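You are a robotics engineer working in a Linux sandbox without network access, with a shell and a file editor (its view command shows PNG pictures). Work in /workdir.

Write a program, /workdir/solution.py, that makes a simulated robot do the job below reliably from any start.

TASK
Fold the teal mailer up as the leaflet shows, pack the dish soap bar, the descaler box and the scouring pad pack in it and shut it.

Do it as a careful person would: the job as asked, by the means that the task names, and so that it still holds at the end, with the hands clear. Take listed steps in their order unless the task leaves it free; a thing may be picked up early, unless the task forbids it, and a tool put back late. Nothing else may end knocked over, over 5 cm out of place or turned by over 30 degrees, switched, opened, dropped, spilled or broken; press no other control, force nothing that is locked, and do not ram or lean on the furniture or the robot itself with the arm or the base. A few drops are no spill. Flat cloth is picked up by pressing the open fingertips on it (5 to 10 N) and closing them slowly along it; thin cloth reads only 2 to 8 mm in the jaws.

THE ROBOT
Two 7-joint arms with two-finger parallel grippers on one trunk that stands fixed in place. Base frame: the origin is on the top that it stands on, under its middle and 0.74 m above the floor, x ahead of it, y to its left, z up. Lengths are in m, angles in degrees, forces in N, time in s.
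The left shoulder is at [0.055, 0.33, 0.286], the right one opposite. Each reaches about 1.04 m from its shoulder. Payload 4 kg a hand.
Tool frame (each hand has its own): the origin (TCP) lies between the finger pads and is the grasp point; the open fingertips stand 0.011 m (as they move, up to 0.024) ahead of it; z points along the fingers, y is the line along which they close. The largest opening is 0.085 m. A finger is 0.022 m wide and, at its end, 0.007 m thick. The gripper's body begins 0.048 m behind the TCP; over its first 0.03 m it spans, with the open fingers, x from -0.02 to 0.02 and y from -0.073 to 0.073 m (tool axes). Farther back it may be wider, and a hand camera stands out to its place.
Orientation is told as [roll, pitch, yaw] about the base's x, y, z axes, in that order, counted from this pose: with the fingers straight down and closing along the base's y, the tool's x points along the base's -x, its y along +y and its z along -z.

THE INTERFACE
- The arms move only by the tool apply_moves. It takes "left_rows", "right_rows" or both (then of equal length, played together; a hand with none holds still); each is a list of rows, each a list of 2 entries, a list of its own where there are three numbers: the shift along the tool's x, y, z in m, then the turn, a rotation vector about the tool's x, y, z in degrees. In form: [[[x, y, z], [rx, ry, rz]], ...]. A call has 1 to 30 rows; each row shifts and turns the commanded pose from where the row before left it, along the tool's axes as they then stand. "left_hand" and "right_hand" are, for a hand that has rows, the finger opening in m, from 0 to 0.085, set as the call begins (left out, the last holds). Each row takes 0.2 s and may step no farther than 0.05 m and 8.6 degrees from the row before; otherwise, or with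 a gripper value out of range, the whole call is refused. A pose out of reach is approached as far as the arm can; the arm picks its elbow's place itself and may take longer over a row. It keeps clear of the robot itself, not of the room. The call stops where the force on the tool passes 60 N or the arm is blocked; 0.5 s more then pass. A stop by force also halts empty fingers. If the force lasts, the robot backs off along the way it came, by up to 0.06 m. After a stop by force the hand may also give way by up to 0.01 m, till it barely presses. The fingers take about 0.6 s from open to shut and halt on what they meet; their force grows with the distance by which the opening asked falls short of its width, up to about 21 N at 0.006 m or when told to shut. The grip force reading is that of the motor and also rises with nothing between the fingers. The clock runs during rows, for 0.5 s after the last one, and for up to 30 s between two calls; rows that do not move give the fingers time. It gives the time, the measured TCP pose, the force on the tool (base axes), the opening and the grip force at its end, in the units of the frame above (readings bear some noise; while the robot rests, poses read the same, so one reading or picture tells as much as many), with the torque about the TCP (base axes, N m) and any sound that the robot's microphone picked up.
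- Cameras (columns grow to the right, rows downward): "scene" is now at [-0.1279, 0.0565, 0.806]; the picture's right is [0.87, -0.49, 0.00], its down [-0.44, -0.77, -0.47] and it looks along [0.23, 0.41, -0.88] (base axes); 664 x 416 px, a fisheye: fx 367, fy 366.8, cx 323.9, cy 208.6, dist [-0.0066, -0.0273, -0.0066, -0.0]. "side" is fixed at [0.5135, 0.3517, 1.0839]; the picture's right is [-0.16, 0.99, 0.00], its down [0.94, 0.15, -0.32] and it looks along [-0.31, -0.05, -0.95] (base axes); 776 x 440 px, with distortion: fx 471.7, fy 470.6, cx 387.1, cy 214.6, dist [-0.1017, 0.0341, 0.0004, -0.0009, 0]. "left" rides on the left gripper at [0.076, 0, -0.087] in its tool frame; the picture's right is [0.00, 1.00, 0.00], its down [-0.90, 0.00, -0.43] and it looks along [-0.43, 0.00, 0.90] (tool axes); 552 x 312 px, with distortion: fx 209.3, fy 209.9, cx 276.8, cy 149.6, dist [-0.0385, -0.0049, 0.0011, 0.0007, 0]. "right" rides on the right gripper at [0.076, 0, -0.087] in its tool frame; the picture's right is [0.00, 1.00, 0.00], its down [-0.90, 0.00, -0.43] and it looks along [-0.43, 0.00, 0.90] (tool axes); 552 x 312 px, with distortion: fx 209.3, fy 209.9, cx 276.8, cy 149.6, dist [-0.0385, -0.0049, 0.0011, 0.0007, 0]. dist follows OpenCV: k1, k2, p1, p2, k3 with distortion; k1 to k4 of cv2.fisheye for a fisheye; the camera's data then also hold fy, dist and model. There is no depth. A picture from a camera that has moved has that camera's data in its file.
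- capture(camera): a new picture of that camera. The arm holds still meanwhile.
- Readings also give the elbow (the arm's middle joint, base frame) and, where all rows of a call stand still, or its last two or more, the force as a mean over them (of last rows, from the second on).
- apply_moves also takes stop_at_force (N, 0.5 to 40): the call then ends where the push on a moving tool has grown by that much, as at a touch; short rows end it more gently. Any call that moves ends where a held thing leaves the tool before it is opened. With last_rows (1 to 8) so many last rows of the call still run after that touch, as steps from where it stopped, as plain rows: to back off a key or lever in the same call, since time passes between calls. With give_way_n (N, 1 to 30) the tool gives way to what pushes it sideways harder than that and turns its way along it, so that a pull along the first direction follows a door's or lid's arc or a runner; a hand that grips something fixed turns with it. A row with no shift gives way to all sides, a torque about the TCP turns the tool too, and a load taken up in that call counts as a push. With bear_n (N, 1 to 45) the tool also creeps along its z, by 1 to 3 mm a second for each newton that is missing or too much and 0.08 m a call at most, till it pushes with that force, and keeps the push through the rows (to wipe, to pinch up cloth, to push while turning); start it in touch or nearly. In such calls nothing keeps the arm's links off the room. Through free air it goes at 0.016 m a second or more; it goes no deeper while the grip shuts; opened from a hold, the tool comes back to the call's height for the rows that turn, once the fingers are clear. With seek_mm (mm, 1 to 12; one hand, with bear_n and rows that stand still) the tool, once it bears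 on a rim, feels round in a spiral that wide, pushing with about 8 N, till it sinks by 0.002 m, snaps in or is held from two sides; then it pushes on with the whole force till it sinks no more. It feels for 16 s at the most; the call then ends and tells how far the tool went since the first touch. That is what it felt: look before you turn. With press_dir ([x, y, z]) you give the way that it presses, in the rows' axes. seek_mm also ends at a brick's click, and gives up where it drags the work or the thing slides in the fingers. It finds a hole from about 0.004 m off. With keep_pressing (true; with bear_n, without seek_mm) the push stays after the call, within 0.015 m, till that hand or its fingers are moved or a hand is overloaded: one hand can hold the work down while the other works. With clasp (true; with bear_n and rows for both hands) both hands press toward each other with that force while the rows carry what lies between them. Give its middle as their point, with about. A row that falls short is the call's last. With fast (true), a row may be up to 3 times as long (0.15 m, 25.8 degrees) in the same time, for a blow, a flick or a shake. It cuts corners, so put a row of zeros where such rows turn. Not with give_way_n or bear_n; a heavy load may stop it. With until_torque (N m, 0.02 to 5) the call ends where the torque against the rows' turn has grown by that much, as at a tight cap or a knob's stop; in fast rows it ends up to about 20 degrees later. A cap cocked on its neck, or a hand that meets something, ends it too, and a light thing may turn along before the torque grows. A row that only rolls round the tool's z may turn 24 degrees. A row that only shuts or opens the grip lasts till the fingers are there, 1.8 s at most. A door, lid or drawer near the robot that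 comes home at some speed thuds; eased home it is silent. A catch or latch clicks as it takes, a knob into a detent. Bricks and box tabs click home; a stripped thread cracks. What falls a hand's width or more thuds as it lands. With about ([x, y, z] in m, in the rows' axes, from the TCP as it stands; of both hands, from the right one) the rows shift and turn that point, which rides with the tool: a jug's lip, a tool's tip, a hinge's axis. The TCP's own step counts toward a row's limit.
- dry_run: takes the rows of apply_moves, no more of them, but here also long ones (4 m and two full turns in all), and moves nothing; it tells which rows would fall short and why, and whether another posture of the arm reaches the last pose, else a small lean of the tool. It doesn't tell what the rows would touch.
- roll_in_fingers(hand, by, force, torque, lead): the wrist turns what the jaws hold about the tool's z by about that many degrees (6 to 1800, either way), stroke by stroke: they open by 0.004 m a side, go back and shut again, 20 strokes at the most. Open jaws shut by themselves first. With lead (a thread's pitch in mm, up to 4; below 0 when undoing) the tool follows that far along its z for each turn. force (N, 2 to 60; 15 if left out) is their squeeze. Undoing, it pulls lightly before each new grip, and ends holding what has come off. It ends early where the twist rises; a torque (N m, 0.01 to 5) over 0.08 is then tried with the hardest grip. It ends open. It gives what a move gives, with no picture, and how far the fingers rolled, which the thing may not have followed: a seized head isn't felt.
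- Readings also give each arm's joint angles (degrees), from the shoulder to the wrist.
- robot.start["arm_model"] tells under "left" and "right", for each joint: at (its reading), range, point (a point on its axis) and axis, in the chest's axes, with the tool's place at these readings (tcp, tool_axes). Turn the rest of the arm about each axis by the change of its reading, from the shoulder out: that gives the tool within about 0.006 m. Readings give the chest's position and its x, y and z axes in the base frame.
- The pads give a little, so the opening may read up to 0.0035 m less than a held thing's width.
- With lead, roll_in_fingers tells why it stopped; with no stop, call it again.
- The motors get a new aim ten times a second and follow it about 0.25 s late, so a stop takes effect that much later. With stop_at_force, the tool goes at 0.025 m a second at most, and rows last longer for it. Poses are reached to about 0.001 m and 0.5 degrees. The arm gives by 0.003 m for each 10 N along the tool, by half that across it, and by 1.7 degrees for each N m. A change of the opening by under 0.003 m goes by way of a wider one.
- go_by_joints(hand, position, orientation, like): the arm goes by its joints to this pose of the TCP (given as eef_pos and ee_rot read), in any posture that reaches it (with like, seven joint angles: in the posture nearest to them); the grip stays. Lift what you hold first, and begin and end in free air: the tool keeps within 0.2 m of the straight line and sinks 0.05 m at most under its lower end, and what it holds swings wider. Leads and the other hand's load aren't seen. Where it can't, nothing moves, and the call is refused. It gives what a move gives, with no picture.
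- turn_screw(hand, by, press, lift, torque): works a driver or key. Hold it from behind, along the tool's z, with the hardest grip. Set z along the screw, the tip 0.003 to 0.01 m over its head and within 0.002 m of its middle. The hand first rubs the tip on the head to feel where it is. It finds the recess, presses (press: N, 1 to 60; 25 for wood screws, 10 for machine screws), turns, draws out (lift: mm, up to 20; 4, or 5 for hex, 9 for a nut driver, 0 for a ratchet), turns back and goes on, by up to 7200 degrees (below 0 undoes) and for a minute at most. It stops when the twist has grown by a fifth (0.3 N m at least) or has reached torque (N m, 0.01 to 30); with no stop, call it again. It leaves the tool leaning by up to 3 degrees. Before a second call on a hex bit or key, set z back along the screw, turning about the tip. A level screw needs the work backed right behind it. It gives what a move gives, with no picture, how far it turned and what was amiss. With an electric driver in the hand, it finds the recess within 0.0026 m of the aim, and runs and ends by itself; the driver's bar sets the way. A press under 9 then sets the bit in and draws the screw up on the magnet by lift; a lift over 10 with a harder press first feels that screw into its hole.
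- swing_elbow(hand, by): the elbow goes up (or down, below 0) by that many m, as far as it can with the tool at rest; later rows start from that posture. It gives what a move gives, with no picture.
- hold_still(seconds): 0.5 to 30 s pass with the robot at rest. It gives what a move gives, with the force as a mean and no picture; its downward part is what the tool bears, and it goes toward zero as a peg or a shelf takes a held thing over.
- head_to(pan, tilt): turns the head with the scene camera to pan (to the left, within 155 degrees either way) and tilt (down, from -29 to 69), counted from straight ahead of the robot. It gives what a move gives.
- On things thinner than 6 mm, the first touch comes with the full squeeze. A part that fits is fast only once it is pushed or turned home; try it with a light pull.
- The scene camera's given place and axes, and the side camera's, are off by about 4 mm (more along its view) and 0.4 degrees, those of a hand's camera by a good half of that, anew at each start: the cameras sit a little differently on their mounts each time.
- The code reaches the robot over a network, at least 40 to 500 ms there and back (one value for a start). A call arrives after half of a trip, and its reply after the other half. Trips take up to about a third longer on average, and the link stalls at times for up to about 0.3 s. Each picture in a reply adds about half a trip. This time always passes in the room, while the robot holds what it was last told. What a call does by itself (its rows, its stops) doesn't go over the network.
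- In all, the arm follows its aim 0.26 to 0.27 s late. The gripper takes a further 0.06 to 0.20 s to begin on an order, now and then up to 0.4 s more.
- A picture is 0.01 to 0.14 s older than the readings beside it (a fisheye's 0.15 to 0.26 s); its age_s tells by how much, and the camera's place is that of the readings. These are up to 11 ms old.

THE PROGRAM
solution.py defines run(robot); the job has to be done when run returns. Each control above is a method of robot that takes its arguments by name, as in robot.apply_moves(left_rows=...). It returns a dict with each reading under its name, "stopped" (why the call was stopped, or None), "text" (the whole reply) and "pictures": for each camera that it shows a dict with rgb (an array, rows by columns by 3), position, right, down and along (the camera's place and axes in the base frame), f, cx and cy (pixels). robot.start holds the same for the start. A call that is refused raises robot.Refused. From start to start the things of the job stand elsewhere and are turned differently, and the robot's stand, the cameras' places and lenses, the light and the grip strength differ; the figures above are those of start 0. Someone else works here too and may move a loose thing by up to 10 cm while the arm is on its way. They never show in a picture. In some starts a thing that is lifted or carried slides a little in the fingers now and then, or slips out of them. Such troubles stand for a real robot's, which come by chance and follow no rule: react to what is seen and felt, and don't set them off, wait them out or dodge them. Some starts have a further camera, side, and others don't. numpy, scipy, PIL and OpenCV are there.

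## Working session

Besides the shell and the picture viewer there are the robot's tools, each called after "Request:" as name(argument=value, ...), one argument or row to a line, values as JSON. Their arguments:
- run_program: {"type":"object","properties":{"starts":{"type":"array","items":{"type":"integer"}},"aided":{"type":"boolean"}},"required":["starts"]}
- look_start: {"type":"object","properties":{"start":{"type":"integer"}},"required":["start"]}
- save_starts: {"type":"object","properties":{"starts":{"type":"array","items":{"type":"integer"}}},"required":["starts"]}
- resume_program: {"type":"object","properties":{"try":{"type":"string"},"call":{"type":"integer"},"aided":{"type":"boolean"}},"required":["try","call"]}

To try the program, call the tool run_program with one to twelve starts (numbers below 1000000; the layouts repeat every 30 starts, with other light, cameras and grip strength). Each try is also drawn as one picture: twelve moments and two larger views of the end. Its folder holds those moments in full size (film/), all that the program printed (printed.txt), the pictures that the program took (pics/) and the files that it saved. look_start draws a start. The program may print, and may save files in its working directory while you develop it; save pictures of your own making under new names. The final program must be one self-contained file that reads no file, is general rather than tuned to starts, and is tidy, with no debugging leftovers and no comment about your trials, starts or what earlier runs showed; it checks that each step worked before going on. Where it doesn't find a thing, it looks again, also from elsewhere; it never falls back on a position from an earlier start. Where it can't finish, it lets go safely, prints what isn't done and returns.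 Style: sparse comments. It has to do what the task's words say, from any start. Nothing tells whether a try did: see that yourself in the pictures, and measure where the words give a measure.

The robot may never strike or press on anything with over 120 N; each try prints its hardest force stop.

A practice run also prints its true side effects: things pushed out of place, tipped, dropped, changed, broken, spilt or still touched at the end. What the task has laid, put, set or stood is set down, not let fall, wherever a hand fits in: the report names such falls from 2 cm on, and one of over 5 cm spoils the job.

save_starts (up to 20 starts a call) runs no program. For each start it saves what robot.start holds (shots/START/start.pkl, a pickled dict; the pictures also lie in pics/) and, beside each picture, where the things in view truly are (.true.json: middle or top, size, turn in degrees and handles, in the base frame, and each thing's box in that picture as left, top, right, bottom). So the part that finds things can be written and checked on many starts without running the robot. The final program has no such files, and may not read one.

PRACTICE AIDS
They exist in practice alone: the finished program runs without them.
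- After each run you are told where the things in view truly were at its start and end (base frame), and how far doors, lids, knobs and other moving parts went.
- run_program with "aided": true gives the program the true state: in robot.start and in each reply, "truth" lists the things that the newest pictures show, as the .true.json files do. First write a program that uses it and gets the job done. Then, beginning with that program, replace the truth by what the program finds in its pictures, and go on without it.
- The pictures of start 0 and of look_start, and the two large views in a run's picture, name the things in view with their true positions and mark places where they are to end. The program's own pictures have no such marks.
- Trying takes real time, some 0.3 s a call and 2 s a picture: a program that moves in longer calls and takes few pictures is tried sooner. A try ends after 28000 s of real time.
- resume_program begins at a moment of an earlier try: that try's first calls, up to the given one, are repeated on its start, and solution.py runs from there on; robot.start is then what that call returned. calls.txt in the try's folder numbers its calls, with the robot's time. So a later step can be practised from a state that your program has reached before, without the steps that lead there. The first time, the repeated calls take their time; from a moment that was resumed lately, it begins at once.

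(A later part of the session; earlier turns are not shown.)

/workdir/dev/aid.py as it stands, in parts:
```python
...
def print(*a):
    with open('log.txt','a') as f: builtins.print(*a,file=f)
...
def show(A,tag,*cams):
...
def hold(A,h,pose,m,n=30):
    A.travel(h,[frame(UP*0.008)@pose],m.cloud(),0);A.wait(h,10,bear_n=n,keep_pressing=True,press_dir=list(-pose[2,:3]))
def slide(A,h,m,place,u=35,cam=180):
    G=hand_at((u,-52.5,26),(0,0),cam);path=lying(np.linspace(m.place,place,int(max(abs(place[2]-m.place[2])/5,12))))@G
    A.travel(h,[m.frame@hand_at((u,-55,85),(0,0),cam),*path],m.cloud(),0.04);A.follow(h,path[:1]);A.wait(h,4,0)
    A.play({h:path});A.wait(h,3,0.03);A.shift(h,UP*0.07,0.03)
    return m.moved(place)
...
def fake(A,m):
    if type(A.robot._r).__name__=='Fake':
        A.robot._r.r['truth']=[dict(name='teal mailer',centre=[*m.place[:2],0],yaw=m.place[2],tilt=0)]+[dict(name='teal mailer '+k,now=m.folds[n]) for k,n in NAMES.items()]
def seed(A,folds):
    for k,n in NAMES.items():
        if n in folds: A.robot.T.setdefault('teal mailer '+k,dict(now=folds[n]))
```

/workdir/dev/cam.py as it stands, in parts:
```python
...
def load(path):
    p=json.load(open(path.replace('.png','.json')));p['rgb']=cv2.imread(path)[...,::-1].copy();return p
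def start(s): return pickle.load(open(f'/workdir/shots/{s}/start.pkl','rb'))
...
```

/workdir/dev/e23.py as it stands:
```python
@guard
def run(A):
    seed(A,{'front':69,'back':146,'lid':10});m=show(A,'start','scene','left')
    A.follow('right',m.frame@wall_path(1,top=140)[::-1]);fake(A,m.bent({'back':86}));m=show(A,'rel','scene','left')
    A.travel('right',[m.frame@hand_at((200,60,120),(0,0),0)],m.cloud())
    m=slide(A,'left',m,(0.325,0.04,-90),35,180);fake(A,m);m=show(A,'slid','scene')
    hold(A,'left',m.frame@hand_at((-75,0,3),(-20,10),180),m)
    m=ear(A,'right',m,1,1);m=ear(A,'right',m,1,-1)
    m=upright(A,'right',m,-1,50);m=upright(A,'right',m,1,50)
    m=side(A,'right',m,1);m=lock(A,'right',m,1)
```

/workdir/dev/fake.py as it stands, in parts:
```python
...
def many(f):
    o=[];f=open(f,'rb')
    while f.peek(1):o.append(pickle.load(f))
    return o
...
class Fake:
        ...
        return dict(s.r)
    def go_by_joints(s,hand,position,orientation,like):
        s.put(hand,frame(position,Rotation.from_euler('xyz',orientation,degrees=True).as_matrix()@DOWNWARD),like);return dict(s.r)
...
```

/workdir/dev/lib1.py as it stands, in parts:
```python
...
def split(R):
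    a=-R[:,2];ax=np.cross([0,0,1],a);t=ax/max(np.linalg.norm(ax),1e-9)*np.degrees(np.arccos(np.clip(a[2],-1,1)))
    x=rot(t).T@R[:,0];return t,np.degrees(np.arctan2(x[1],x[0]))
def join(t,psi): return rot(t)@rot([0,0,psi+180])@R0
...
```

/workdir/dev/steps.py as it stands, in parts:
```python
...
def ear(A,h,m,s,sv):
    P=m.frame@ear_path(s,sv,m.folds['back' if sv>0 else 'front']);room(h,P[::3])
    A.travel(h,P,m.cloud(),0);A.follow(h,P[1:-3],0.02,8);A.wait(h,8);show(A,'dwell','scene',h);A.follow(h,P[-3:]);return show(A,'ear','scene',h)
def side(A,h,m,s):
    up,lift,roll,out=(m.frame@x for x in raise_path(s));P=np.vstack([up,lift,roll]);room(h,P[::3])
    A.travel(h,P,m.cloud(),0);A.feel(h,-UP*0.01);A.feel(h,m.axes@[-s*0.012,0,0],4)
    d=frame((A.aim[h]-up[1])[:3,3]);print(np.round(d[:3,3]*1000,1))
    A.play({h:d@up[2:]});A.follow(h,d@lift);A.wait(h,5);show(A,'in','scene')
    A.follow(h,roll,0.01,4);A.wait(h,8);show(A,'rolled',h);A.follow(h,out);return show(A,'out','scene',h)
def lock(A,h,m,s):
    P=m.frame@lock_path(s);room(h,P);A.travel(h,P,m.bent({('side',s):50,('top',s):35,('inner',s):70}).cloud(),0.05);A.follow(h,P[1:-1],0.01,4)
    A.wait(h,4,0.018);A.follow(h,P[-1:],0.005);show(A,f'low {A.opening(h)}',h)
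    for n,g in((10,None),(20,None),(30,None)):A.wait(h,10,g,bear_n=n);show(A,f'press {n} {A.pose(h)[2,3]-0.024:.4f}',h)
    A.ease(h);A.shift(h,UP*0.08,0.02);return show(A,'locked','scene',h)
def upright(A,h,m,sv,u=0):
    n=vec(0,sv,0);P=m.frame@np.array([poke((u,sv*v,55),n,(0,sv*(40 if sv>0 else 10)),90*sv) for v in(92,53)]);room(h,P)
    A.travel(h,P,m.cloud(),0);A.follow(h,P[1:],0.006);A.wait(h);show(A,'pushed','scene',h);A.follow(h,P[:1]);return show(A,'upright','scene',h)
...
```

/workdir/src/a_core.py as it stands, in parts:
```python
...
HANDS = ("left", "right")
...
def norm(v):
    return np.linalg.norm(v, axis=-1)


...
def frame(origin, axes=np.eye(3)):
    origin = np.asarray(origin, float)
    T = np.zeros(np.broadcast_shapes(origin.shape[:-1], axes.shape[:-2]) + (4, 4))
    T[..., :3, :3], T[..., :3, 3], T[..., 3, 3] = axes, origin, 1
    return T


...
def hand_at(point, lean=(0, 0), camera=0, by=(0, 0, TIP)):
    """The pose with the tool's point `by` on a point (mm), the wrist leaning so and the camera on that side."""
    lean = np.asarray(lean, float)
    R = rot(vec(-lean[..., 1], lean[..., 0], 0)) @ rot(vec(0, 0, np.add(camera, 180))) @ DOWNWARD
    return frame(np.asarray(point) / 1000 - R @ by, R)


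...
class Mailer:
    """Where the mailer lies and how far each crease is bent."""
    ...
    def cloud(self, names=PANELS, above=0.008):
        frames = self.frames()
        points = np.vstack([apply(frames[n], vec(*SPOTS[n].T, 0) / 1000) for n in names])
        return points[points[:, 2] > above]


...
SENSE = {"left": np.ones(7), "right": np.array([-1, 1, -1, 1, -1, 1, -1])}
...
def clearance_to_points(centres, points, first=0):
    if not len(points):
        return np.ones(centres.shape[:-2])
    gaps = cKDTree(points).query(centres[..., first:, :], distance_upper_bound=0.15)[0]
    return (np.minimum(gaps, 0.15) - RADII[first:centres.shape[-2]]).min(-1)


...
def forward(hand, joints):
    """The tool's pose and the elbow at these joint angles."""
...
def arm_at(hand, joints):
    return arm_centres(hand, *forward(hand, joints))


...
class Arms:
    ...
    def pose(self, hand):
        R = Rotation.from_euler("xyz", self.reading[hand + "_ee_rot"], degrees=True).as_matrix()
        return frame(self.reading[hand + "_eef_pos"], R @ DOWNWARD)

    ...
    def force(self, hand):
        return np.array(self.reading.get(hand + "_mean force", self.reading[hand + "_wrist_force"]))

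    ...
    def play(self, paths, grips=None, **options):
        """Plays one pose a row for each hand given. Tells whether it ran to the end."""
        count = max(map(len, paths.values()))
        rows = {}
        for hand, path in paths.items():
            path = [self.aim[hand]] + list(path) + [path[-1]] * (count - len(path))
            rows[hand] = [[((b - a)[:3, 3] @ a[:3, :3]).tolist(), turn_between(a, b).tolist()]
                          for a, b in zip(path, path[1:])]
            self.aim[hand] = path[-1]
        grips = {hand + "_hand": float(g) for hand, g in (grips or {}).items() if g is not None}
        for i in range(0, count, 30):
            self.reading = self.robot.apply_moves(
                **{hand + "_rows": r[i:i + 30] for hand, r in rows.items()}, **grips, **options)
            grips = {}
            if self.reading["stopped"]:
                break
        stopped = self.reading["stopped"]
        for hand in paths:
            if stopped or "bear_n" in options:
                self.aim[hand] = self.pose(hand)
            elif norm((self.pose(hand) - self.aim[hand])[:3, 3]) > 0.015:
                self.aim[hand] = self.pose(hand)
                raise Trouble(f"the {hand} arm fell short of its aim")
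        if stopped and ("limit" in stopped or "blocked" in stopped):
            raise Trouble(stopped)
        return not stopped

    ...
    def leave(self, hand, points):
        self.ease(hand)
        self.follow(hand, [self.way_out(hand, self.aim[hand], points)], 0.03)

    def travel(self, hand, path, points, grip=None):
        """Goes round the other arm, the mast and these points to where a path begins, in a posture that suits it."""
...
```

```bash
cd /workdir && dev/log
```

```text
/workdir/runs/040_start20 156 466.5 s apply_moves
start #2 t462 L-0.8,-4.0,30.9 R6.7,11.6,40.2 M318,-50,-91 fr=68 ba=147 li=9 be+=-20 fe-=-6 be-=-20 w-=-16
Trouble('the right arm fell short of its aim') [('run', 523), ('follow', 322), ('play', 314)]
```

```bash
cd /workdir && python3 - <<'E'
s=open('/workdir/src/a_core.py').read()
s=s.replace("elif norm((self.pose(hand) - self.aim[hand])[:3, 3]) > 0.015:","elif norm((self.pose(hand) - self.aim[hand])[:3, 3]) > 0.015 and norm(self.force(hand)) < 5:")
open('/workdir/src/a_core.py','w').write(s)
E
sed -i "s/    A.follow('right',m.frame@wall_path(1,top=140)/    A.ease('right');A.follow('right',m.frame@wall_path(1,top=130)/" dev/e23.py; dev/mk e23
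```

```text
(no output)
```

Request:
resume_program(
  try="039_start20",
  call=153,
  aided=true,
)

```text
start 20: the program ran to its end; ended at 561 s after 40 calls; force stops 0; side effects: sink parcel is still touched; picture: runs/041_start20/film.png
truly, at the start (base frame, m): teal mailer middle [0.253, -0.019, 0.002], turned 93.0 degrees; dish soap bar middle [0.254, 0.475, 0.009], turned 57.0 degrees; teal mailer inside top [0.249, -0.02, 0.003], turned 93.0 degrees; descaler box middle [-0.003, 0.202, 0.008], turned 38.0 degrees; scouring pad pack middle [0.221, 0.384, 0.008], turned -179.0 degrees; teal mailer front wall middle [0.342, -0.015, 0.002], turned to -0.0 degrees (shut 90.0, open 0.0); teal mailer right front ear middle [0.335, 0.098, 0.002], turned to -0.0 degrees (shut 90.0, open 0.0); teal mailer left front ear middle [0.346, -0.128, 0.002], turned to -0.0 degrees (shut 90.0, open 0.0); teal mailer right outer wall middle [0.247, 0.11, 0.002], turned to -0.0 degrees (shut 90.0, open 0.0); teal mailer right wall top middle [0.245, 0.15, 0.002], turned to 0.0 degrees (shut 90.0, open 0.0); teal mailer left outer wall middle [0.26, -0.149, 0.002], turned to -0.0 degrees (shut 90.0, open 0.0); teal mailer back wall middle [0.164, -0.024, 0.002], turned to -0.0 degrees (shut 90.0, open 0.0); teal mailer right inner wall middle [0.243, 0.189, 0.002], turned to 0.0 degrees (shut 90.0, open 0.0); teal mailer right back ear middle [0.16, 0.089, 0.002], turned to 0.0 degrees (shut 90.0, open 0.0); teal mailer left wall top middle [0.262, -0.189, 0.002], turned to 0.0 degrees (shut 90.0, open 0.0); teal mailer left back ear middle [0.171, -0.137, 0.002], turned to 0.0 degrees (shut 90.0, open 0.0)
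truly, at the end (base frame, m): teal mailer middle [0.339, -0.194, 0.002], turned -57.0 degrees; dish soap bar middle [0.254, 0.475, 0.009], turned 57.0 degrees; teal mailer inside top [0.343, -0.192, 0.003], turned -57.0 degrees; descaler box middle [-0.003, 0.202, 0.008], turned 38.0 degrees; scouring pad pack middle [0.221, 0.384, 0.008], turned -179.0 degrees; teal mailer left outer wall middle [0.269, -0.085, 0.002], turned to 0.1 degrees (shut 90.0, open 0.0); teal mailer left back ear middle [0.339, -0.061, 0.032], turned to -10.6 degrees (shut 90.0, open 0.0); teal mailer left front ear middle [0.222, -0.135, 0.034], turned to -5.4 degrees (shut 90.0, open 0.0); teal mailer right front ear middle [0.344, -0.325, 0.034], turned to -5.4 degrees (shut 90.0, open 0.0); teal mailer left wall top middle [0.248, -0.051, 0.002], turned to -0.5 degrees (shut 90.0, open 0.0); teal mailer back wall middle [0.397, -0.158, 0.035], turned to 65.2 degrees (shut 90.0, open 0.0); teal mailer front wall middle [0.284, -0.229, 0.035], turned to 69.3 degrees (shut 90.0, open 0.0); teal mailer left inner wall middle [0.227, -0.018, 0.002], turned to 0.5 degrees (shut 90.0, open 0.0); teal mailer left lid wing middle [0.364, -0.05, 0.116], turned to -15.2 degrees (shut 90.0, open 0.0); teal mailer right wall top middle [0.431, -0.337, 0.002], turned to 0.2 degrees (shut 90.0, open 0.0); teal mailer right outer wall middle [0.409, -0.304, 0.002], turned to -0.0 degrees (shut 90.0, open 0.0)
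truly, parts that move: teal mailer front wall turns from 90 (shut) to 0 (open) degrees: -0 at the start, -0 to 69.3 on the way, 69.3 at the end; teal mailer right front ear turns from 90 (shut) to 0 (open) degrees: -0 at the start, -5.5 to -0 on the way, -5.4 at the end; teal mailer left front ear turns from 90 (shut) to 0 (open) degrees: -0 at the start, -5.5 to -0 on the way, -5.4 at the end; teal mailer right outer wall turns from 90 (shut) to 0 (open) degrees: -0 at the start, -0 to 0.3 on the way, -0 at the end; teal mailer right wall top turns from 90 (shut) to 0 (open) degrees: 0 at the start, 0 to 0.2 on the way, 0.2 at the end; teal mailer left outer wall turns from 90 (shut) to 0 (open) degrees: -0 at the start, -0.2 to 0.1 on the way, 0.1 at the end; teal mailer back wall turns from 90 (shut) to 0 (open) degrees: -0 at the start, -0 to 148.4 on the way, 65.2 at the end; teal mailer right inner wall turns from 90 (shut) to 0 (open) degrees: 0 at the start, -0.1 to 0 on the way, -0.1 at the end
```

```bash
cd /workdir && dev/log
```

```text
/workdir/runs/041_start20 193 560.5 s apply_moves
start #2 t462 L-0.8,-4.0,30.9 R6.7,11.6,40.2 M318,-50,-91 fr=68 ba=147 li=9 be+=-20 fe-=-6 be-=-20 w-=-16
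rel #7 t469 L-1.7,-3.7,31.3 R1.3,0.4,0.3 M312,-50,-93 ba=131 li=18 be+=-11 fe-=-6 be-=-11 w-=-14
slid #20 t506 L-0.5,0.8,0.0 R0.1,-0.3,0.1 M339,-193,-56 fr=69 ba=74 li=16 tu=-17 fe+=-6 be+=-11 be-=-11 w-=-14
room right [0.024 0.024 0.024 0.024 0.024 0.024 0.044]
dwell #33 t543 L-7.0,0.3,30.0 R0.3,-1.0,-0.0 M339,-194,-58 fr=69 ba=65 fe+=-5 be+=161 fe-=-6 be-=-11
ear #36 t547 L-6.7,0.5,30.4 R0.3,0.1,-0.4 M339,-194,-57 fr=69 ba=65 be+=90 fe-=-5 be-=-11
room right [-0.057 -0.002  0.067  0.055  0.032  0.011  0.05 ]
   >> right hand out of reach, approached as far as the arm can: row 4 (row 4: joint 4 at its end (1 is at the shoulder); short by 0.024 m and 0.0 degrees)
Trouble('the right arm fell short of its aim') [('run', 527), ('ear', 497), ('travel', 409), ('follow', 322), ('play', 314)]
```

```bash
cd /workdir && cat > dev/film.py <<'E'
import sys,glob,cv2
d=sorted(glob.glob('/workdir/runs/*'))[int(sys.argv[1])] if int(sys.argv[1])<0 else glob.glob('/workdir/runs/%03d_*'%int(sys.argv[1]))[0]
cv2.imwrite('/workdir/v/a.png',cv2.imread(d+'/film.png')[:600])
E
python3 dev/film.py -1; cat dev/pics.py
```

```text
import sys,os; sys.path.insert(0,'/workdir/dev')
from cam import *
# usage: pics.py run cols scale [names or slice]
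runs=sorted(glob.glob('/workdir/runs/*'),key=lambda d:int(os.path.basename(d).split('_')[0]))
r=sys.argv[1];d=runs[int(r)] if r.startswith('-') else [x for x in runs if int(os.path.basename(x).split('_')[0])==int(r)][0]
fs=[f for f in sorted(glob.glob(d+'/pics/*.png')) if not os.path.basename(f).startswith('000')]
print(d,' '.join(f'{i}:'+os.path.basename(f)[:-4] for i,f in enumerate(fs)) if len(sys.argv)<5 else len(fs))
if len(sys.argv)>4:
    sel=[]
    for a in sys.argv[4:]:
        sel+= eval(f'fs[{a}]') if ':' in a else [f for f in fs if a in os.path.basename(f)] if a.isalpha() else [fs[int(a)]]
else: sel=fs
ims=[]
for f in sel:
    im=cv2.imread(f)[...,::-1];k=float(sys.argv[3])*552/im.shape[1]
    im=cv2.resize(im,None,fx=k,fy=k,interpolation=cv2.INTER_CUBIC if k>1 else cv2.INTER_AREA)
    im=(255*(im/255.)**0.7).astype(np.uint8)
    cv2.putText(im,f'{fs.index(f)}:'+os.path.basename(f)[:-4],(3,14),0,0.5,(255,255,0),1);ims.append(im)
save('a.png',grid(ims,int(sys.argv[2])))
```

View /workdir/v/a.png

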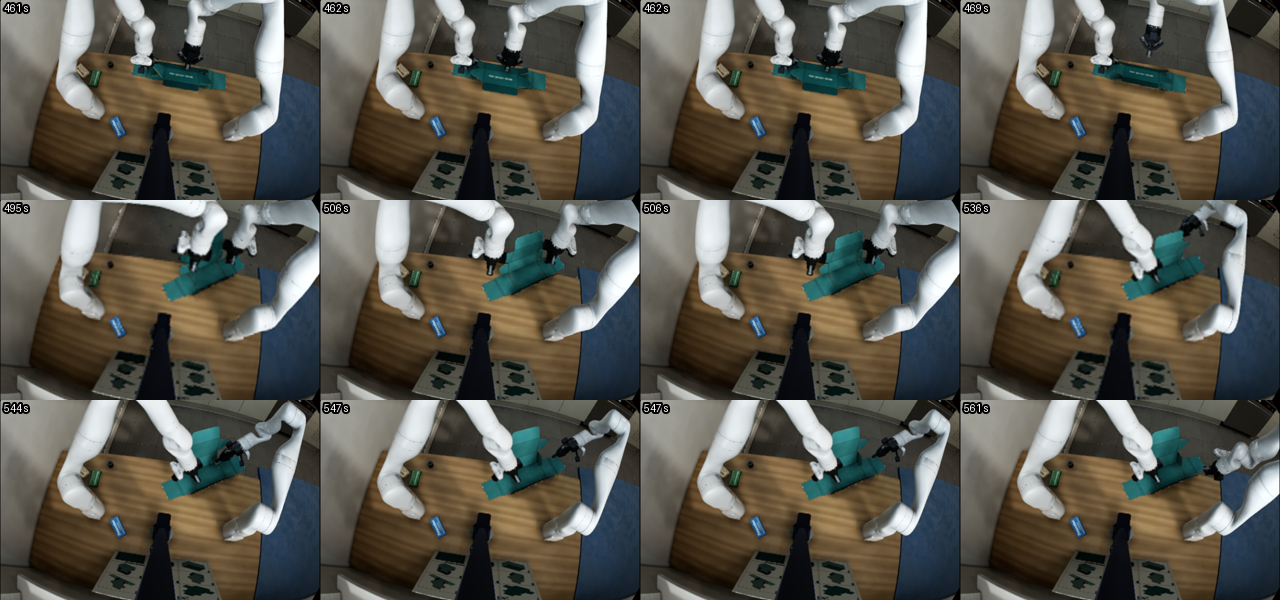

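```bash
cd /workdir; cat > dev/e24.py <<'E'
@guard
def run(A):
    seed(A,{'front':69,'back':65,'lid':16,'tuck':-17,('back ear',1):90});m=show(A,'start','scene','left')
    A.leave('right',m.cloud());A.travel('right',[hand_at((400,-450,200),(0,0),270)],m.cloud())
    m=slide(A,'left',m,(0.325,0.04,-90),35,180);fake(A,m);m=show(A,'slid','scene')
    hold(A,'left',m.frame@hand_at((-75,0,3),(-20,0),180),m)
    m=ear(A,'right',m,1,-1)
    m=upright(A,'right',m,-1,50);m=upright(A,'right',m,1,50)
    m=side(A,'right',m,1);m=lock(A,'right',m,1)
E
dev/mk e24; python3 dev/fake.py 41 end
```

```text
room right [0.06  0.012 0.009 0.054 0.098 0.062 0.018]
room right [0.066 0.082]
room right [0.034 0.047]
room right [0.01  0.01  0.01  0.01  0.01  0.008 0.015 0.023 0.031 0.076 0.047 0.032]
[ 0.  5. -2.]
room right [0.019 0.023 0.053 0.047 0.01  0.01 ]
1.7 s
```

Request:
resume_program(
  try="041_start20",
  call=189,
  aided=true,
)

```text
start 20: the program ran to its end; ended at 612 s after 26 calls; force stops 0; side effects: sink parcel is still touched; picture: runs/042_start20/film.png
truly, at the start (base frame, m): teal mailer middle [0.253, -0.019, 0.002], turned 93.0 degrees; dish soap bar middle [0.254, 0.475, 0.009], turned 57.0 degrees; teal mailer inside top [0.249, -0.02, 0.003], turned 93.0 degrees; descaler box middle [-0.003, 0.202, 0.008], turned 38.0 degrees; scouring pad pack middle [0.221, 0.384, 0.008], turned -179.0 degrees; teal mailer front wall middle [0.342, -0.015, 0.002], turned to -0.0 degrees (shut 90.0, open 0.0); teal mailer right front ear middle [0.335, 0.098, 0.002], turned to -0.0 degrees (shut 90.0, open 0.0); teal mailer left front ear middle [0.346, -0.128, 0.002], turned to -0.0 degrees (shut 90.0, open 0.0); teal mailer right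 outer wall middle [0.247, 0.11, 0.002], turned to -0.0 degrees (shut 90.0, open 0.0); teal mailer right wall top middle [0.245, 0.15, 0.002], turned to 0.0 degrees (shut 90.0, open 0.0); teal mailer left outer wall middle [0.26, -0.149, 0.002], turned to -0.0 degrees (shut 90.0, open 0.0); teal mailer back wall middle [0.164, -0.024, 0.002], turned to -0.0 degrees (shut 90.0, open 0.0); teal mailer right inner wall middle [0.243, 0.189, 0.002], turned to 0.0 degrees (shut 90.0, open 0.0); teal mailer right back ear middle [0.16, 0.089, 0.002], turned to 0.0 degrees (shut 90.0, open 0.0); teal mailer left wall top middle [0.262, -0.189, 0.002], turned to 0.0 degrees (shut 90.0, open 0.0); teal mailer left back ear middle [0.171, -0.137, 0.002], turned to 0.0 degrees (shut 90.0, open 0.0)
truly, at the end (base frame, m): teal mailer middle [0.346, -0.191, 0.002], turned -57.0 degrees; dish soap bar middle [0.254, 0.475, 0.009], turned 57.0 degrees; teal mailer inside top [0.349, -0.188, 0.003], turned -57.0 degrees; descaler box middle [-0.003, 0.202, 0.008], turned 38.0 degrees; scouring pad pack middle [0.221, 0.384, 0.008], turned -179.0 degrees; teal mailer left outer wall middle [0.275, -0.081, 0.002], turned to 0.1 degrees (shut 90.0, open 0.0); teal mailer left front ear middle [0.228, -0.131, 0.033], turned to -4.2 degrees (shut 90.0, open 0.0); teal mailer left back ear middle [0.342, -0.059, 0.033], turned to -10.6 degrees (shut 90.0, open 0.0); teal mailer right front ear middle [0.35, -0.322, 0.034], turned to -4.1 degrees (shut 90.0, open 0.0); teal mailer left wall top middle [0.254, -0.048, 0.002], turned to -0.5 degrees (shut 90.0, open 0.0); teal mailer back wall middle [0.4, -0.156, 0.036], turned to 70.9 degrees (shut 90.0, open 0.0); teal mailer front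 wall middle [0.29, -0.226, 0.035], turned to 68.5 degrees (shut 90.0, open 0.0); teal mailer left lid wing middle [0.36, -0.053, 0.12], turned to -15.2 degrees (shut 90.0, open 0.0); teal mailer left inner wall middle [0.233, -0.015, 0.002], turned to 0.5 degrees (shut 90.0, open 0.0); teal mailer right wall top middle [0.437, -0.334, 0.002], turned to 0.2 degrees (shut 90.0, open 0.0); teal mailer right outer wall middle [0.416, -0.3, 0.002], turned to -0.0 degrees (shut 90.0, open 0.0)
truly, parts that move: teal mailer front wall turns from 90 (shut) to 0 (open) degrees: -0 at the start, -0 to 69.3 on the way, 68.5 at the end; teal mailer right front ear turns from 90 (shut) to 0 (open) degrees: -0 at the start, -5.5 to -0 on the way, -4.1 at the end; teal mailer left front ear turns from 90 (shut) to 0 (open) degrees: -0 at the start, -5.5 to -0 on the way, -4.2 at the end; teal mailer right outer wall turns from 90 (shut) to 0 (open) degrees: -0 at the start, -0 to 0.4 on the way, -0 at the end; teal mailer right wall top turns from 90 (shut) to 0 (open) degrees: 0 at the start, 0 to 0.2 on the way, 0.2 at the end; teal mailer left outer wall turns from 90 (shut) to 0 (open) degrees: -0 at the start, -0.2 to 0.2 on the way, 0.1 at the end; teal mailer back wall turns from 90 (shut) to 0 (open) degrees: -0 at the start, -0 to 148.4 on the way, 70.9 at the end; teal mailer right inner wall turns from 90 (shut) to 0 (open) degrees: 0 at the start, -0.1 to 0 on the way, -0.1 at the end
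```

```bash
cd /workdir && dev/log
```

```text
/workdir/runs/042_start20 215 611.9 s apply_moves
start #2 t547 L-6.5,1.1,29.6 R0.4,-0.4,-0.2 M339,-194,-57 fr=69 ba=65 be+=90 fe-=-5 be-=-11
slid #18 t578 L-0.2,-0.7,-1.0 R-0.4,0.1,-0.2 M345,-190,-57 ba=71 li=16 tu=-17 fe+=-4 fe-=-4 be-=-11 w-=-15
room right [-0.052  0.002  0.072  0.054  0.032  0.011  0.05 ]
   >> right hand out of reach, approached as far as the arm can: row 4 (row 4: joint 4 at its end (1 is at the shoulder); short by 0.019 m and 0.0 degrees)
Trouble('the right arm fell short of its aim') [('run', 526), ('ear', 497), ('travel', 409), ('follow', 322), ('play', 314)]
```

```bash
cd /workdir && sed -i 's/hand_at((u,-55,85),(0,0),cam),\*path\],m.cloud(),0.04);A.follow(h,path\[:1\])/hand_at((u,-64,85),(0,0),cam),*path],m.cloud(),0.065);A.follow(h,[m.frame@hand_at((u,-64,45),(0,0),cam),path[0]])/' dev/aid.py; dev/mk e24; python3 dev/fake.py 41 end | tail -1
```

```text
1.3 s
```

Request:
resume_program(
  try="041_start20",
  call=189,
  aided=true,
)

```text
start 20: the program ran to its end; ended at 637 s after 37 calls; force stops 0; side effects: sink parcel left dust is still touched; picture: runs/043_start20/film.png
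truly, at the start (base frame, m): teal mailer middle [0.253, -0.019, 0.002], turned 93.0 degrees; dish soap bar middle [0.254, 0.475, 0.009], turned 57.0 degrees; teal mailer inside top [0.249, -0.02, 0.003], turned 93.0 degrees; descaler box middle [-0.003, 0.202, 0.008], turned 38.0 degrees; scouring pad pack middle [0.221, 0.384, 0.008], turned -179.0 degrees; teal mailer front wall middle [0.342, -0.015, 0.002], turned to -0.0 degrees (shut 90.0, open 0.0); teal mailer right front ear middle [0.335, 0.098, 0.002], turned to -0.0 degrees (shut 90.0, open 0.0); teal mailer left front ear middle [0.346, -0.128, 0.002], turned to -0.0 degrees (shut 90.0, open 0.0); teal mailer right outer wall middle [0.247, 0.11, 0.002], turned to -0.0 degrees (shut 90.0, open 0.0); teal mailer right wall top middle [0.245, 0.15, 0.002], turned to 0.0 degrees (shut 90.0, open 0.0); teal mailer left outer wall middle [0.26, -0.149, 0.002], turned to -0.0 degrees (shut 90.0, open 0.0); teal mailer back wall middle [0.164, -0.024, 0.002], turned to -0.0 degrees (shut 90.0, open 0.0); teal mailer right inner wall middle [0.243, 0.189, 0.002], turned to 0.0 degrees (shut 90.0, open 0.0); teal mailer right back ear middle [0.16, 0.089, 0.002], turned to 0.0 degrees (shut 90.0, open 0.0); teal mailer left wall top middle [0.262, -0.189, 0.002], turned to 0.0 degrees (shut 90.0, open 0.0); teal mailer left back ear middle [0.171, -0.137, 0.002], turned to 0.0 degrees (shut 90.0, open 0.0)
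truly, at the end (base frame, m): teal mailer middle [0.247, -0.036, 0.04], turned -69.0 degrees; dish soap bar middle [0.254, 0.475, 0.009], turned 57.0 degrees; teal mailer inside top [0.251, -0.035, 0.039], turned -69.0 degrees; descaler box middle [-0.003, 0.202, 0.008], turned 38.0 degrees; scouring pad pack middle [0.221, 0.384, 0.008], turned -179.0 degrees; teal mailer left lid wing middle [0.326, 0.108, 0.05], turned to -19.5 degrees (shut 90.0, open 0.0); teal mailer left back ear middle [0.279, 0.094, 0.002], turned to 3.1 degrees (shut 90.0, open 0.0); teal mailer front wall middle [0.222, -0.043, 0.107], turned to 73.2 degrees (shut 90.0, open 0.0); teal mailer right front ear middle [0.263, -0.148, 0.11], turned to 5.9 degrees (shut 90.0, open 0.0); teal mailer lid middle [0.355, 0.005, 0.056], turned to 88.3 degrees (shut 90.0, open 0.0); teal mailer left outer wall middle [0.203, 0.086, 0.036], turned to 3.4 degrees (shut 90.0, open 0.0); teal mailer left wall top middle [0.19, 0.123, 0.036], turned to -0.4 degrees (shut 90.0, open 0.0); teal mailer back wall middle [0.32, -0.011, 0.006], turned to 39.3 degrees (shut 90.0, open 0.0); teal mailer right outer wall middle [0.293, -0.158, 0.046], turned to 0.1 degrees (shut 90.0, open 0.0); teal mailer left inner wall middle [0.178, 0.161, 0.036], turned to 0.4 degrees (shut 90.0, open 0.0); teal mailer tuck flap middle [0.376, 0.016, 0.132], turned to -38.3 degrees (shut 90.0, open 0.0)
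truly, parts that move: teal mailer front wall turns from 90 (shut) to 0 (open) degrees: -0 at the start, -0 to 90 on the way, 73.2 at the end; teal mailer right front ear turns from 90 (shut) to 0 (open) degrees: -0 at the start, -5.6 to 5.9 on the way, 5.9 at the end; teal mailer left front ear turns from 90 (shut) to 0 (open) degrees: -0 at the start, -5.9 to -0 on the way, -5.9 at the end; teal mailer right outer wall turns from 90 (shut) to 0 (open) degrees: -0 at the start, -0.2 to 5.2 on the way, 0.1 at the end; teal mailer right wall top turns from 90 (shut) to 0 (open) degrees: 0 at the start, 0 to 0.2 on the way, 0.2 at the end; teal mailer left outer wall turns from 90 (shut) to 0 (open) degrees: -0 at the start, -0 to 5.1 on the way, 3.4 at the end; teal mailer back wall turns from 90 (shut) to 0 (open) degrees: -0 at the start, -0 to 92.2 on the way, 39.3 at the end; teal mailer right inner wall turns from 90 (shut) to 0 (open) degrees: 0 at the start, -0.1 to 0 on the way, -0 at the end
```

```bash
cd /workdir && dev/log
```

```text
/workdir/runs/043_start20 226 637.1 s apply_moves
start #2 t547 L-6.0,-0.1,30.2 R0.6,-0.5,0.9 M339,-194,-57 fr=69 ba=65 be+=90 fe-=-5 be-=-11
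slid #18 t580 L0.6,-0.7,-1.1 R-0.4,-0.2,-0.3 M325,40,-90 fr=86 ba=70 li=16 tu=-17 fe+=-5 be+=90 fe-=-5 w-=-15
room right [0.062 0.015 0.009 0.054 0.098 0.062 0.018]
dwell #31 t620 L-4.9,1.4,29.2 R-0.1,0.2,0.2 M258,-41,-65 tilt42 fr=76 ba=41 li=89 tu=-38 be+=90 be-=3 w-=-24 s-=3
ear #34 t625 L-4.2,0.8,29.0 R0.4,-0.3,0.1 M243,-39,-69 tilt30 fr=61 li=88 fe+=5 be+=90 be-=3 w-=-20 s-=3
room right [-0.033 -0.01 ]
   >> right hand out of reach, approached as far as the arm can: row 5 (row 5: joint 4 at its end (1 is at the shoulder); short by 0.012 m and 0.0 degrees)
Trouble('the right arm fell short of its aim') [('run', 527), ('upright', 511), ('travel', 409), ('follow', 322), ('play', 314)]
```

```bash
cd /workdir && python3 dev/film.py -1; cat > dev/rd.py <<'E'
import sys;sys.path.insert(0,'/workdir/dev');a=sys.argv[1:];sys.argv=['x']
from fake import *
d=sorted(glob.glob('/workdir/runs/*'))[int(a[0])] if int(a[0])<0 else glob.glob('/workdir/runs/%03d_*'%int(a[0]))[0]
h={'l':'left','r':'right'}[a[1]];R=many(d+'/readings.pkl')
for i in range(int(a[2]),min(int(a[3]),len(R))):
    r=R[i];print(i,round(r['time_s']),*np.round(np.array(r[h+'_eef_pos'])*1000).astype(int),'|',*np.round(r[h+'_ee_rot']).astype(int),'| g',round(r[h+'_gripper_width']*1000,1),'F',*np.round(r[h+'_wrist_force']).astype(int),(r['stopped'] or '')[:30])
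E
python3 dev/rd.py -1 l 12 23
```

```text
12 576 272 6 50 | 0 0 -90 | g 3.0 F 0 -1 0 
13 578 272 5 50 | 0 0 -90 | g 30.0 F 0 0 -1 
14 580 273 5 118 | 0 0 -90 | g 30.0 F -1 -1 -1 
15 581 273 5 148 | 0 0 -90 | g 30.0 F 0 0 1 
16 587 422 75 408 | -58 59 69 | g 30.0 F 0 1 -1 
17 593 306 157 131 | 0 -20 -90 | g 30.0 F 0 -1 0 
18 595 324 124 39 | 0 -20 -90 | g 3.3 F -2 3 18 
19 598 324 123 30 | 0 -21 -90 | g 2.9 F -2 4 28 
20 599 324 123 30 | 0 -21 -90 | g 2.9 F -2 3 28 
21 604 324 123 30 | 0 -21 -90 | g 2.9 F -2 6 32 
22 610 324 123 30 | 0 -21 -90 | g 2.9 F -2 4 28 
```

View /workdir/v/a.png

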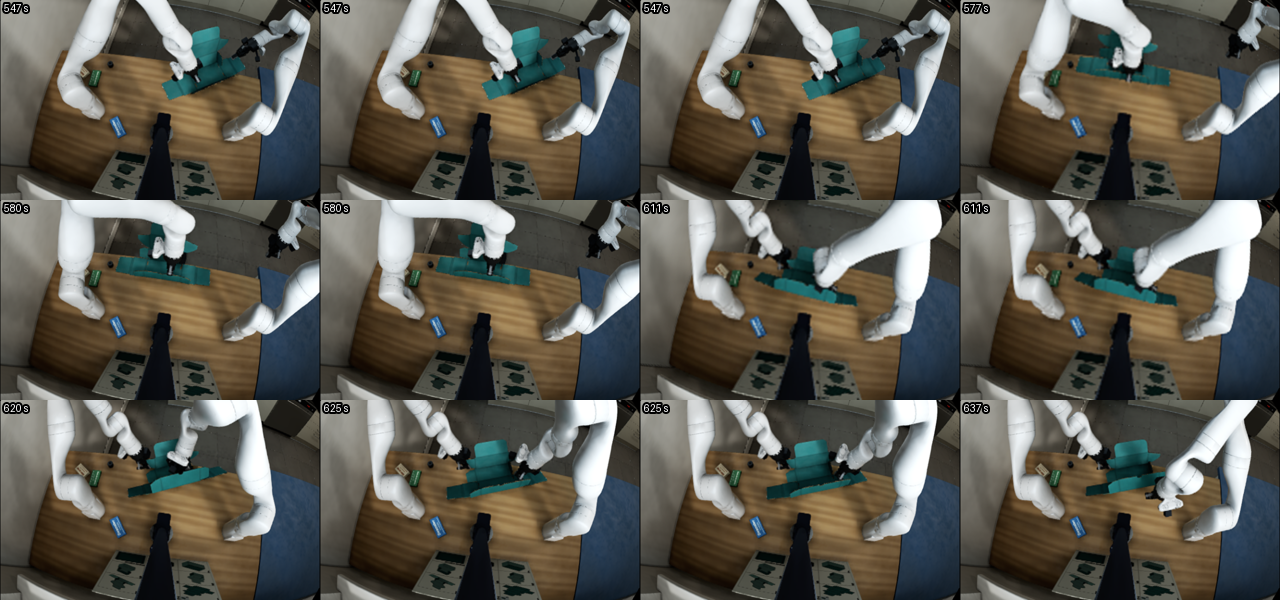

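```bash
cd /workdir && cat > /tmp/t.py <<'E'
import sys;sys.path.insert(0,'dev');sys.argv=['x']
from fake import *
np.set_printoptions(precision=3,suppress=True,linewidth=200)
R=many('runs/043_start20/readings.pkl')
m=Mailer((.325,.04,-90),{'front':86,'back':70,'lid':16,'tuck':-17,('wing',-1):-15,('back ear',1):90})
for i in (15,16):
    a,b=(np.array(R[k]['left_joint angles']) for k in(i,i+1));print(a,b)
    C=arm_at('left',np.linspace(a,b,12));print(clearance_to_points(C,m.cloud()));print(C[::2,0].T)
print([R[i]['text'][-150:] for i in (17,)])
E
python3 /tmp/t.py; python3 -c "
import pickle;m=pickle.load(open('/workdir/shots/0/start.pkl','rb'))['arm_model'];print(m['left'])"
```

```text
[ 77.6  23.7  28.2 111.9 165.1 -47.9  48.6] [ 34.3 -10.4  19.6 141.4  58.9 -36.5 -11.7]
[0.053 0.065 0.083 0.1   0.1   0.1   0.1   0.1   0.1   0.1   0.1   0.1  ]
[[ 0.271  0.251  0.262  0.3    0.354  0.407]
 [ 0.01  -0.016 -0.043 -0.05  -0.028  0.028]
 [ 0.137  0.166  0.215  0.275  0.335  0.385]]
[ 34.3 -10.4  19.6 141.4  58.9 -36.5 -11.7] [ 16.8  13.5   2.2 136.7 -41.   31.3 -68.7]
[0.1   0.1   0.1   0.1   0.087 0.079 0.072 0.049 0.039 0.052 0.052 0.05 ]
[[0.429 0.484 0.494 0.461 0.4   0.333]
 [0.067 0.131 0.19  0.226 0.225 0.185]
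 [0.404 0.35  0.279 0.206 0.148 0.119]]
['452, -0.3648, 0.697]\nchest position: [0.0001, 0.0, 0.2858]\nchest axes: [[1.0, 0.0, 0.0], [0.0, 1.0, 0.0], [0.0, 0.0, 1.0]]\nhead pan, tilt: [9.6, 71.1]']
{'at': [-87.04, 5.51, 3.18, 98.43, -0.31, 76.08, -89.72], 'range': [[-175.0, 175.0], [-126.0, 126.0], [-175.0, 175.0], [2.0, 145.0], [-175.0, 175.0], [-117.0, 117.0], [-175.0, 175.0]], 'point': [[0.06, 0.33, -0.1283], [0.0546, 0.3303, 0.0], [0.0493, 0.3508, 0.2094], [0.0567, 0.371, 0.4188], [0.0621, 0.5733, 0.3686], [0.0618, 0.6761, 0.3431], [0.0619, 0.6761, 0.1757]], 'axis': [[0.0, 0.0, -1.0], [-0.9987, 0.0516, 0.0], [0.005, 0.0959, 0.9954], [-1.0, -0.0036, 0.0053], [-0.0048, 0.9706, -0.2407], [-1.0, -0.0049, 0.0], [0.0, -0.0001, -1.0]], 'slides': [False, False, False, False, False, False, False], 'tcp': [0.0619, 0.6761, 0.0336], 'tool_axes': [[-1.0, 0.0, 0.0], [0.0, 1.0, -0.0001], [0.0, -0.0001, -1.0]]}
```

```bash
cd /workdir && cat > /tmp/t.py <<'E'
import sys;sys.path.insert(0,'dev');sys.argv=['x']
from fake import *
o=[]
for d in sorted(glob.glob('runs/*'))[24:]:
    if not os.path.exists(d+'/readings.pkl'):continue
    R=many(d+'/readings.pkl');L=[l.split() for l in open(d+'/calls.txt') if l[0].isdigit()]
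    for p,l in zip(L,L[1:]):
        if l[3]!='go_by_joints':continue
        k=[i for i,r in enumerate(R) if abs(r['time_s']-float(l[1]))<.25 and i]
        if not k:continue
        a,b=R[k[0]-1],R[k[0]];h=max(HANDS,key=lambda h:np.abs(np.subtract(a[h+'_joint angles'],b[h+'_joint angles'])).max())
        qa,qb=(SENSE[h]*x[h+'_joint angles'] for x in(a,b));t=forward(h,np.linspace(qa,qb,30))[0][:,:3,3]
        o.append((round(np.abs(qa-qb).max()),round(norm(qa-qb)),round(norm(np.diff(t,axis=0)).sum(),2),round(norm(t-np.linspace(t[0],t[-1],30)).max(),2),round(float(l[1])-float(p[1]),1)))
print(' '.join('%d/%d/%.2f/%.2f:%.1fs'%x for x in sorted(set(o))))
E
python3 /tmp/t.py
```

```text
22/28/0.12/0.01:2.1s 38/52/0.45/0.06:2.6s 48/93/0.74/0.16:3.3s 50/81/0.25/0.05:3.4s 56/85/0.12/0.03:3.3s 59/92/0.14/0.03:3.5s 62/82/0.07/0.02:4.0s 62/89/0.72/0.14:4.1s 62/98/0.24/0.04:4.0s 65/106/0.45/0.12:4.1s 67/89/0.64/0.10:4.2s 70/96/0.11/0.01:4.2s 74/139/0.48/0.12:4.6s 77/90/0.27/0.05:4.6s 77/114/0.27/0.07:4.6s 77/131/0.50/0.12:4.7s 77/131/0.51/0.13:4.8s 77/132/0.49/0.13:4.6s 77/132/0.50/0.13:4.7s 78/87/0.13/0.01:4.8s 78/100/0.37/0.06:4.7s 78/113/0.43/0.12:4.7s 80/115/0.31/0.06:4.9s 82/118/0.48/0.07:4.4s 83/101/0.15/0.01:5.0s 83/142/0.60/0.09:4.6s 84/94/0.51/0.07:5.1s 85/119/0.20/0.02:5.1s 85/134/0.37/0.13:5.1s 88/104/0.25/0.03:5.3s 88/108/0.15/0.06:5.3s 89/136/0.63/0.14:5.3s 93/121/0.32/0.12:5.5s 94/171/0.70/0.15:4.9s 97/150/0.27/0.08:5.7s 97/156/0.49/0.14:5.7s 98/129/0.27/0.07:5.7s 100/138/0.48/0.15:5.8s 106/121/0.45/0.08:6.1s 106/138/0.38/0.10:6.2s 109/136/0.31/0.05:6.4s 119/134/0.14/0.03:6.9s 119/141/0.16/0.05:6.8s 121/142/0.39/0.15:6.9s 126/167/0.39/0.12:7.2s 133/135/0.13/0.01:7.6s 138/139/0.11/0.00:7.7s 138/150/0.16/0.04:7.8s 162/177/0.46/0.16:9.1s 165/185/0.37/0.09:9.0s 258/268/0.11/0.03:13.9s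 291/296/0.25/0.03:15.5s
```

```bash
cd /workdir && awk '$1>=205 && $1<=216' runs/043_start20/calls.txt | cut -c1-40 | tr '\n' ';'; cat > dev/e0.py <<'E'
@guard
def run(A):
    show(A,'start','scene','left','right')
E
dev/mk e0
```

```text
205 578.1 s apply_moves;206 579.5 s apply_moves;207 579.6 s capture;208 580.7 s apply_moves;209 586.9 s go_by_joints;210 592.7 s go_by_joints;211 595.4 s apply_moves;212 598.0 s apply_moves;213 598.8 s apply_moves;214 604.1 s go_by_joints;215 609.6 s go_by_joints;216 611.4 s apply_moves;
```

Request:
resume_program(
  try="043_start20",
  call=210,
  aided=true,
)

```text
start 20: the program ran to its end; ended at 593 s after 3 calls; force stops 0; side effects: sink parcel left dust is still touched; picture: runs/044_start20/film.png
truly, at the start (base frame, m): teal mailer middle [0.253, -0.019, 0.002], turned 93.0 degrees; dish soap bar middle [0.254, 0.475, 0.009], turned 57.0 degrees; teal mailer inside top [0.249, -0.02, 0.003], turned 93.0 degrees; descaler box middle [-0.003, 0.202, 0.008], turned 38.0 degrees; scouring pad pack middle [0.221, 0.384, 0.008], turned -179.0 degrees; teal mailer front wall middle [0.342, -0.015, 0.002], turned to -0.0 degrees (shut 90.0, open 0.0); teal mailer right front ear middle [0.335, 0.098, 0.002], turned to -0.0 degrees (shut 90.0, open 0.0); teal mailer left front ear middle [0.346, -0.128, 0.002], turned to -0.0 degrees (shut 90.0, open 0.0); teal mailer right outer wall middle [0.247, 0.11, 0.002], turned to -0.0 degrees (shut 90.0, open 0.0); teal mailer right wall top middle [0.245, 0.15, 0.002], turned to 0.0 degrees (shut 90.0, open 0.0); teal mailer left outer wall middle [0.26, -0.149, 0.002], turned to -0.0 degrees (shut 90.0, open 0.0); teal mailer back wall middle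 [0.164, -0.024, 0.002], turned to -0.0 degrees (shut 90.0, open 0.0); teal mailer right inner wall middle [0.243, 0.189, 0.002], turned to 0.0 degrees (shut 90.0, open 0.0); teal mailer right back ear middle [0.16, 0.089, 0.002], turned to 0.0 degrees (shut 90.0, open 0.0); teal mailer left wall top middle [0.262, -0.189, 0.002], turned to 0.0 degrees (shut 90.0, open 0.0); teal mailer left back ear middle [0.171, -0.137, 0.002], turned to 0.0 degrees (shut 90.0, open 0.0)
truly, at the end (base frame, m): teal mailer middle [0.306, 0.025, 0.002], turned -75.0 degrees; dish soap bar middle [0.254, 0.475, 0.009], turned 57.0 degrees; teal mailer inside top [0.31, 0.026, 0.003], turned -75.0 degrees; descaler box middle [-0.003, 0.202, 0.008], turned 38.0 degrees; scouring pad pack middle [0.221, 0.384, 0.008], turned -179.0 degrees; teal mailer left lid wing middle [0.315, 0.139, 0.124], turned to -11.5 degrees (shut 90.0, open 0.0); teal mailer left back ear middle [0.33, 0.148, 0.037], turned to -10.6 degrees (shut 90.0, open 0.0); teal mailer lid middle [0.338, 0.033, 0.123], turned to 17.0 degrees (shut 90.0, open 0.0); teal mailer left front ear middle [0.221, 0.119, 0.036], turned to -5.4 degrees (shut 90.0, open 0.0); teal mailer left outer wall middle [0.272, 0.15, 0.002], turned to 0.0 degrees (shut 90.0, open 0.0); teal mailer left wall top middle [0.262, 0.189, 0.002], turned to -0.4 degrees (shut 90.0, open 0.0); teal mailer tuck flap middle [0.332, 0.032, 0.202], turned to -38.9 degrees (shut 90.0, open 0.0); teal mailer left inner wall middle [0.252, 0.227, 0.002], turned to 0.4 degrees (shut 90.0, open 0.0); teal mailer back wall middle [0.355, 0.038, 0.038], turned to 92.2 degrees (shut 90.0, open 0.0); teal mailer front wall middle [0.252, 0.01, 0.038],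 turned to 84.8 degrees (shut 90.0, open 0.0); union nut middle [0.31, 0.32, 0.013], turned 92.0 degrees
truly, parts that move: teal mailer front wall turns from 90 (shut) to 0 (open) degrees: -0 at the start, -0 to 90 on the way, 84.8 at the end; teal mailer right front ear turns from 90 (shut) to 0 (open) degrees: -0 at the start, -5.4 to -0 on the way, -5.4 at the end; teal mailer left front ear turns from 90 (shut) to 0 (open) degrees: -0 at the start, -5.4 to -0 on the way, -5.4 at the end; teal mailer right outer wall turns from 90 (shut) to 0 (open) degrees: -0 at the start, -0 to 0.1 on the way, 0.1 at the end; teal mailer right wall top turns from 90 (shut) to 0 (open) degrees: 0 at the start, 0 to 0.2 on the way, 0.2 at the end; teal mailer left outer wall turns from 90 (shut) to 0 (open) degrees: -0 at the start, -0 to 0.1 on the way, 0 at the end; teal mailer back wall turns from 90 (shut) to 0 (open) degrees: -0 at the start, -0 to 92.2 on the way, 92.2 at the end; teal mailer right inner wall turns from 90 (shut) to 0 (open) degrees: 0 at the start, -0.1 to 0 on the way, -0.1 at the end
```

```bash
cd /workdir && dev/log; python3 dev/pics.py -1 2 1 0 1
```

```text
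/workdir/runs/044_start20 213 593.1 s capture
start #3 t593 L0.9,-0.1,0.4 R0.7,-0.3,0.9 M306,25,-75 fr=85 ba=92 li=17 tu=-39 fe-=-5 be-=-11 w-=-12
/workdir/runs/044_start20 3
```

View /workdir/v/a.png

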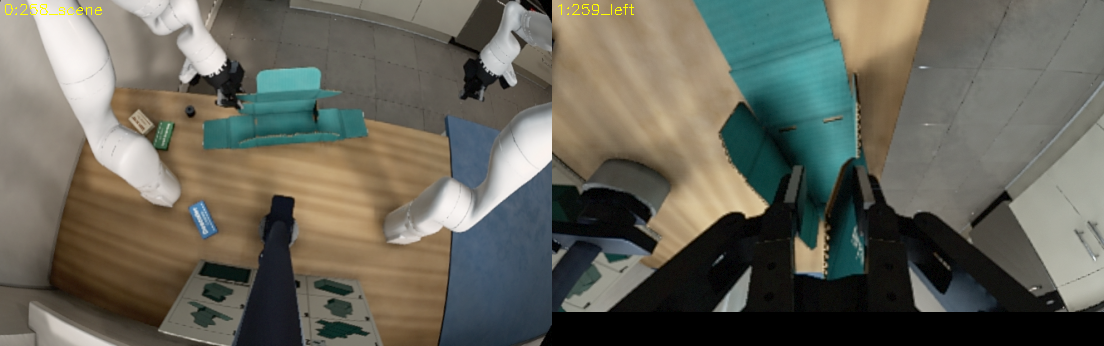

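```bash
cd /workdir && cat > /tmp/t.py <<'E'
import sys;sys.path.insert(0,'dev');sys.argv=['x']
from fake import *
np.set_printoptions(precision=3,suppress=True,linewidth=200)
R=many('runs/043_start20/readings.pkl')
m=Mailer((.325,.04,-90),{'front':86,'back':70,'lid':16,'tuck':-17,('wing',-1):-15,('back ear',1):90})
print(m.cloud(['tuck']).max(0),m.cloud([('wing',-1)]).max(0))
for i in (15,16):
    a,b=(np.array(R[k]['left_joint angles']) for k in(i,i+1));t=np.linspace(0,np.abs(b-a).max(),16)[:,None]
    C=arm_at('left',a+np.clip(b-a,-t,t));print(clearance_to_points(C,m.cloud()));print(C[:10,0].T)
E
python3 /tmp/t.py
```

```text
[0.433 0.12  0.232] [0.423 0.182 0.169]
[0.053 0.069 0.088 0.1   0.1   0.1   0.1   0.1   0.1   0.1   0.1   0.1   0.1   0.1   0.1   0.1  ]
[[0.271 0.249 0.252 0.24  0.225 0.255 0.293 0.307 0.319 0.333]
 [0.01  0.001 0.022 0.055 0.081 0.083 0.093 0.082 0.071 0.062]
 [0.137 0.152 0.171 0.186 0.199 0.237 0.252 0.268 0.285 0.303]]
[0.1   0.1   0.075 0.027 0.019 0.038 0.04  0.046 0.053 0.063 0.077 0.061 0.051 0.047 0.045 0.05 ]
[[0.429 0.488 0.507 0.506 0.492 0.474 0.448 0.416 0.38  0.341]
 [0.067 0.087 0.118 0.154 0.188 0.215 0.236 0.251 0.257 0.256]
 [0.404 0.374 0.298 0.221 0.169 0.15  0.133 0.119 0.108 0.101]]
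```

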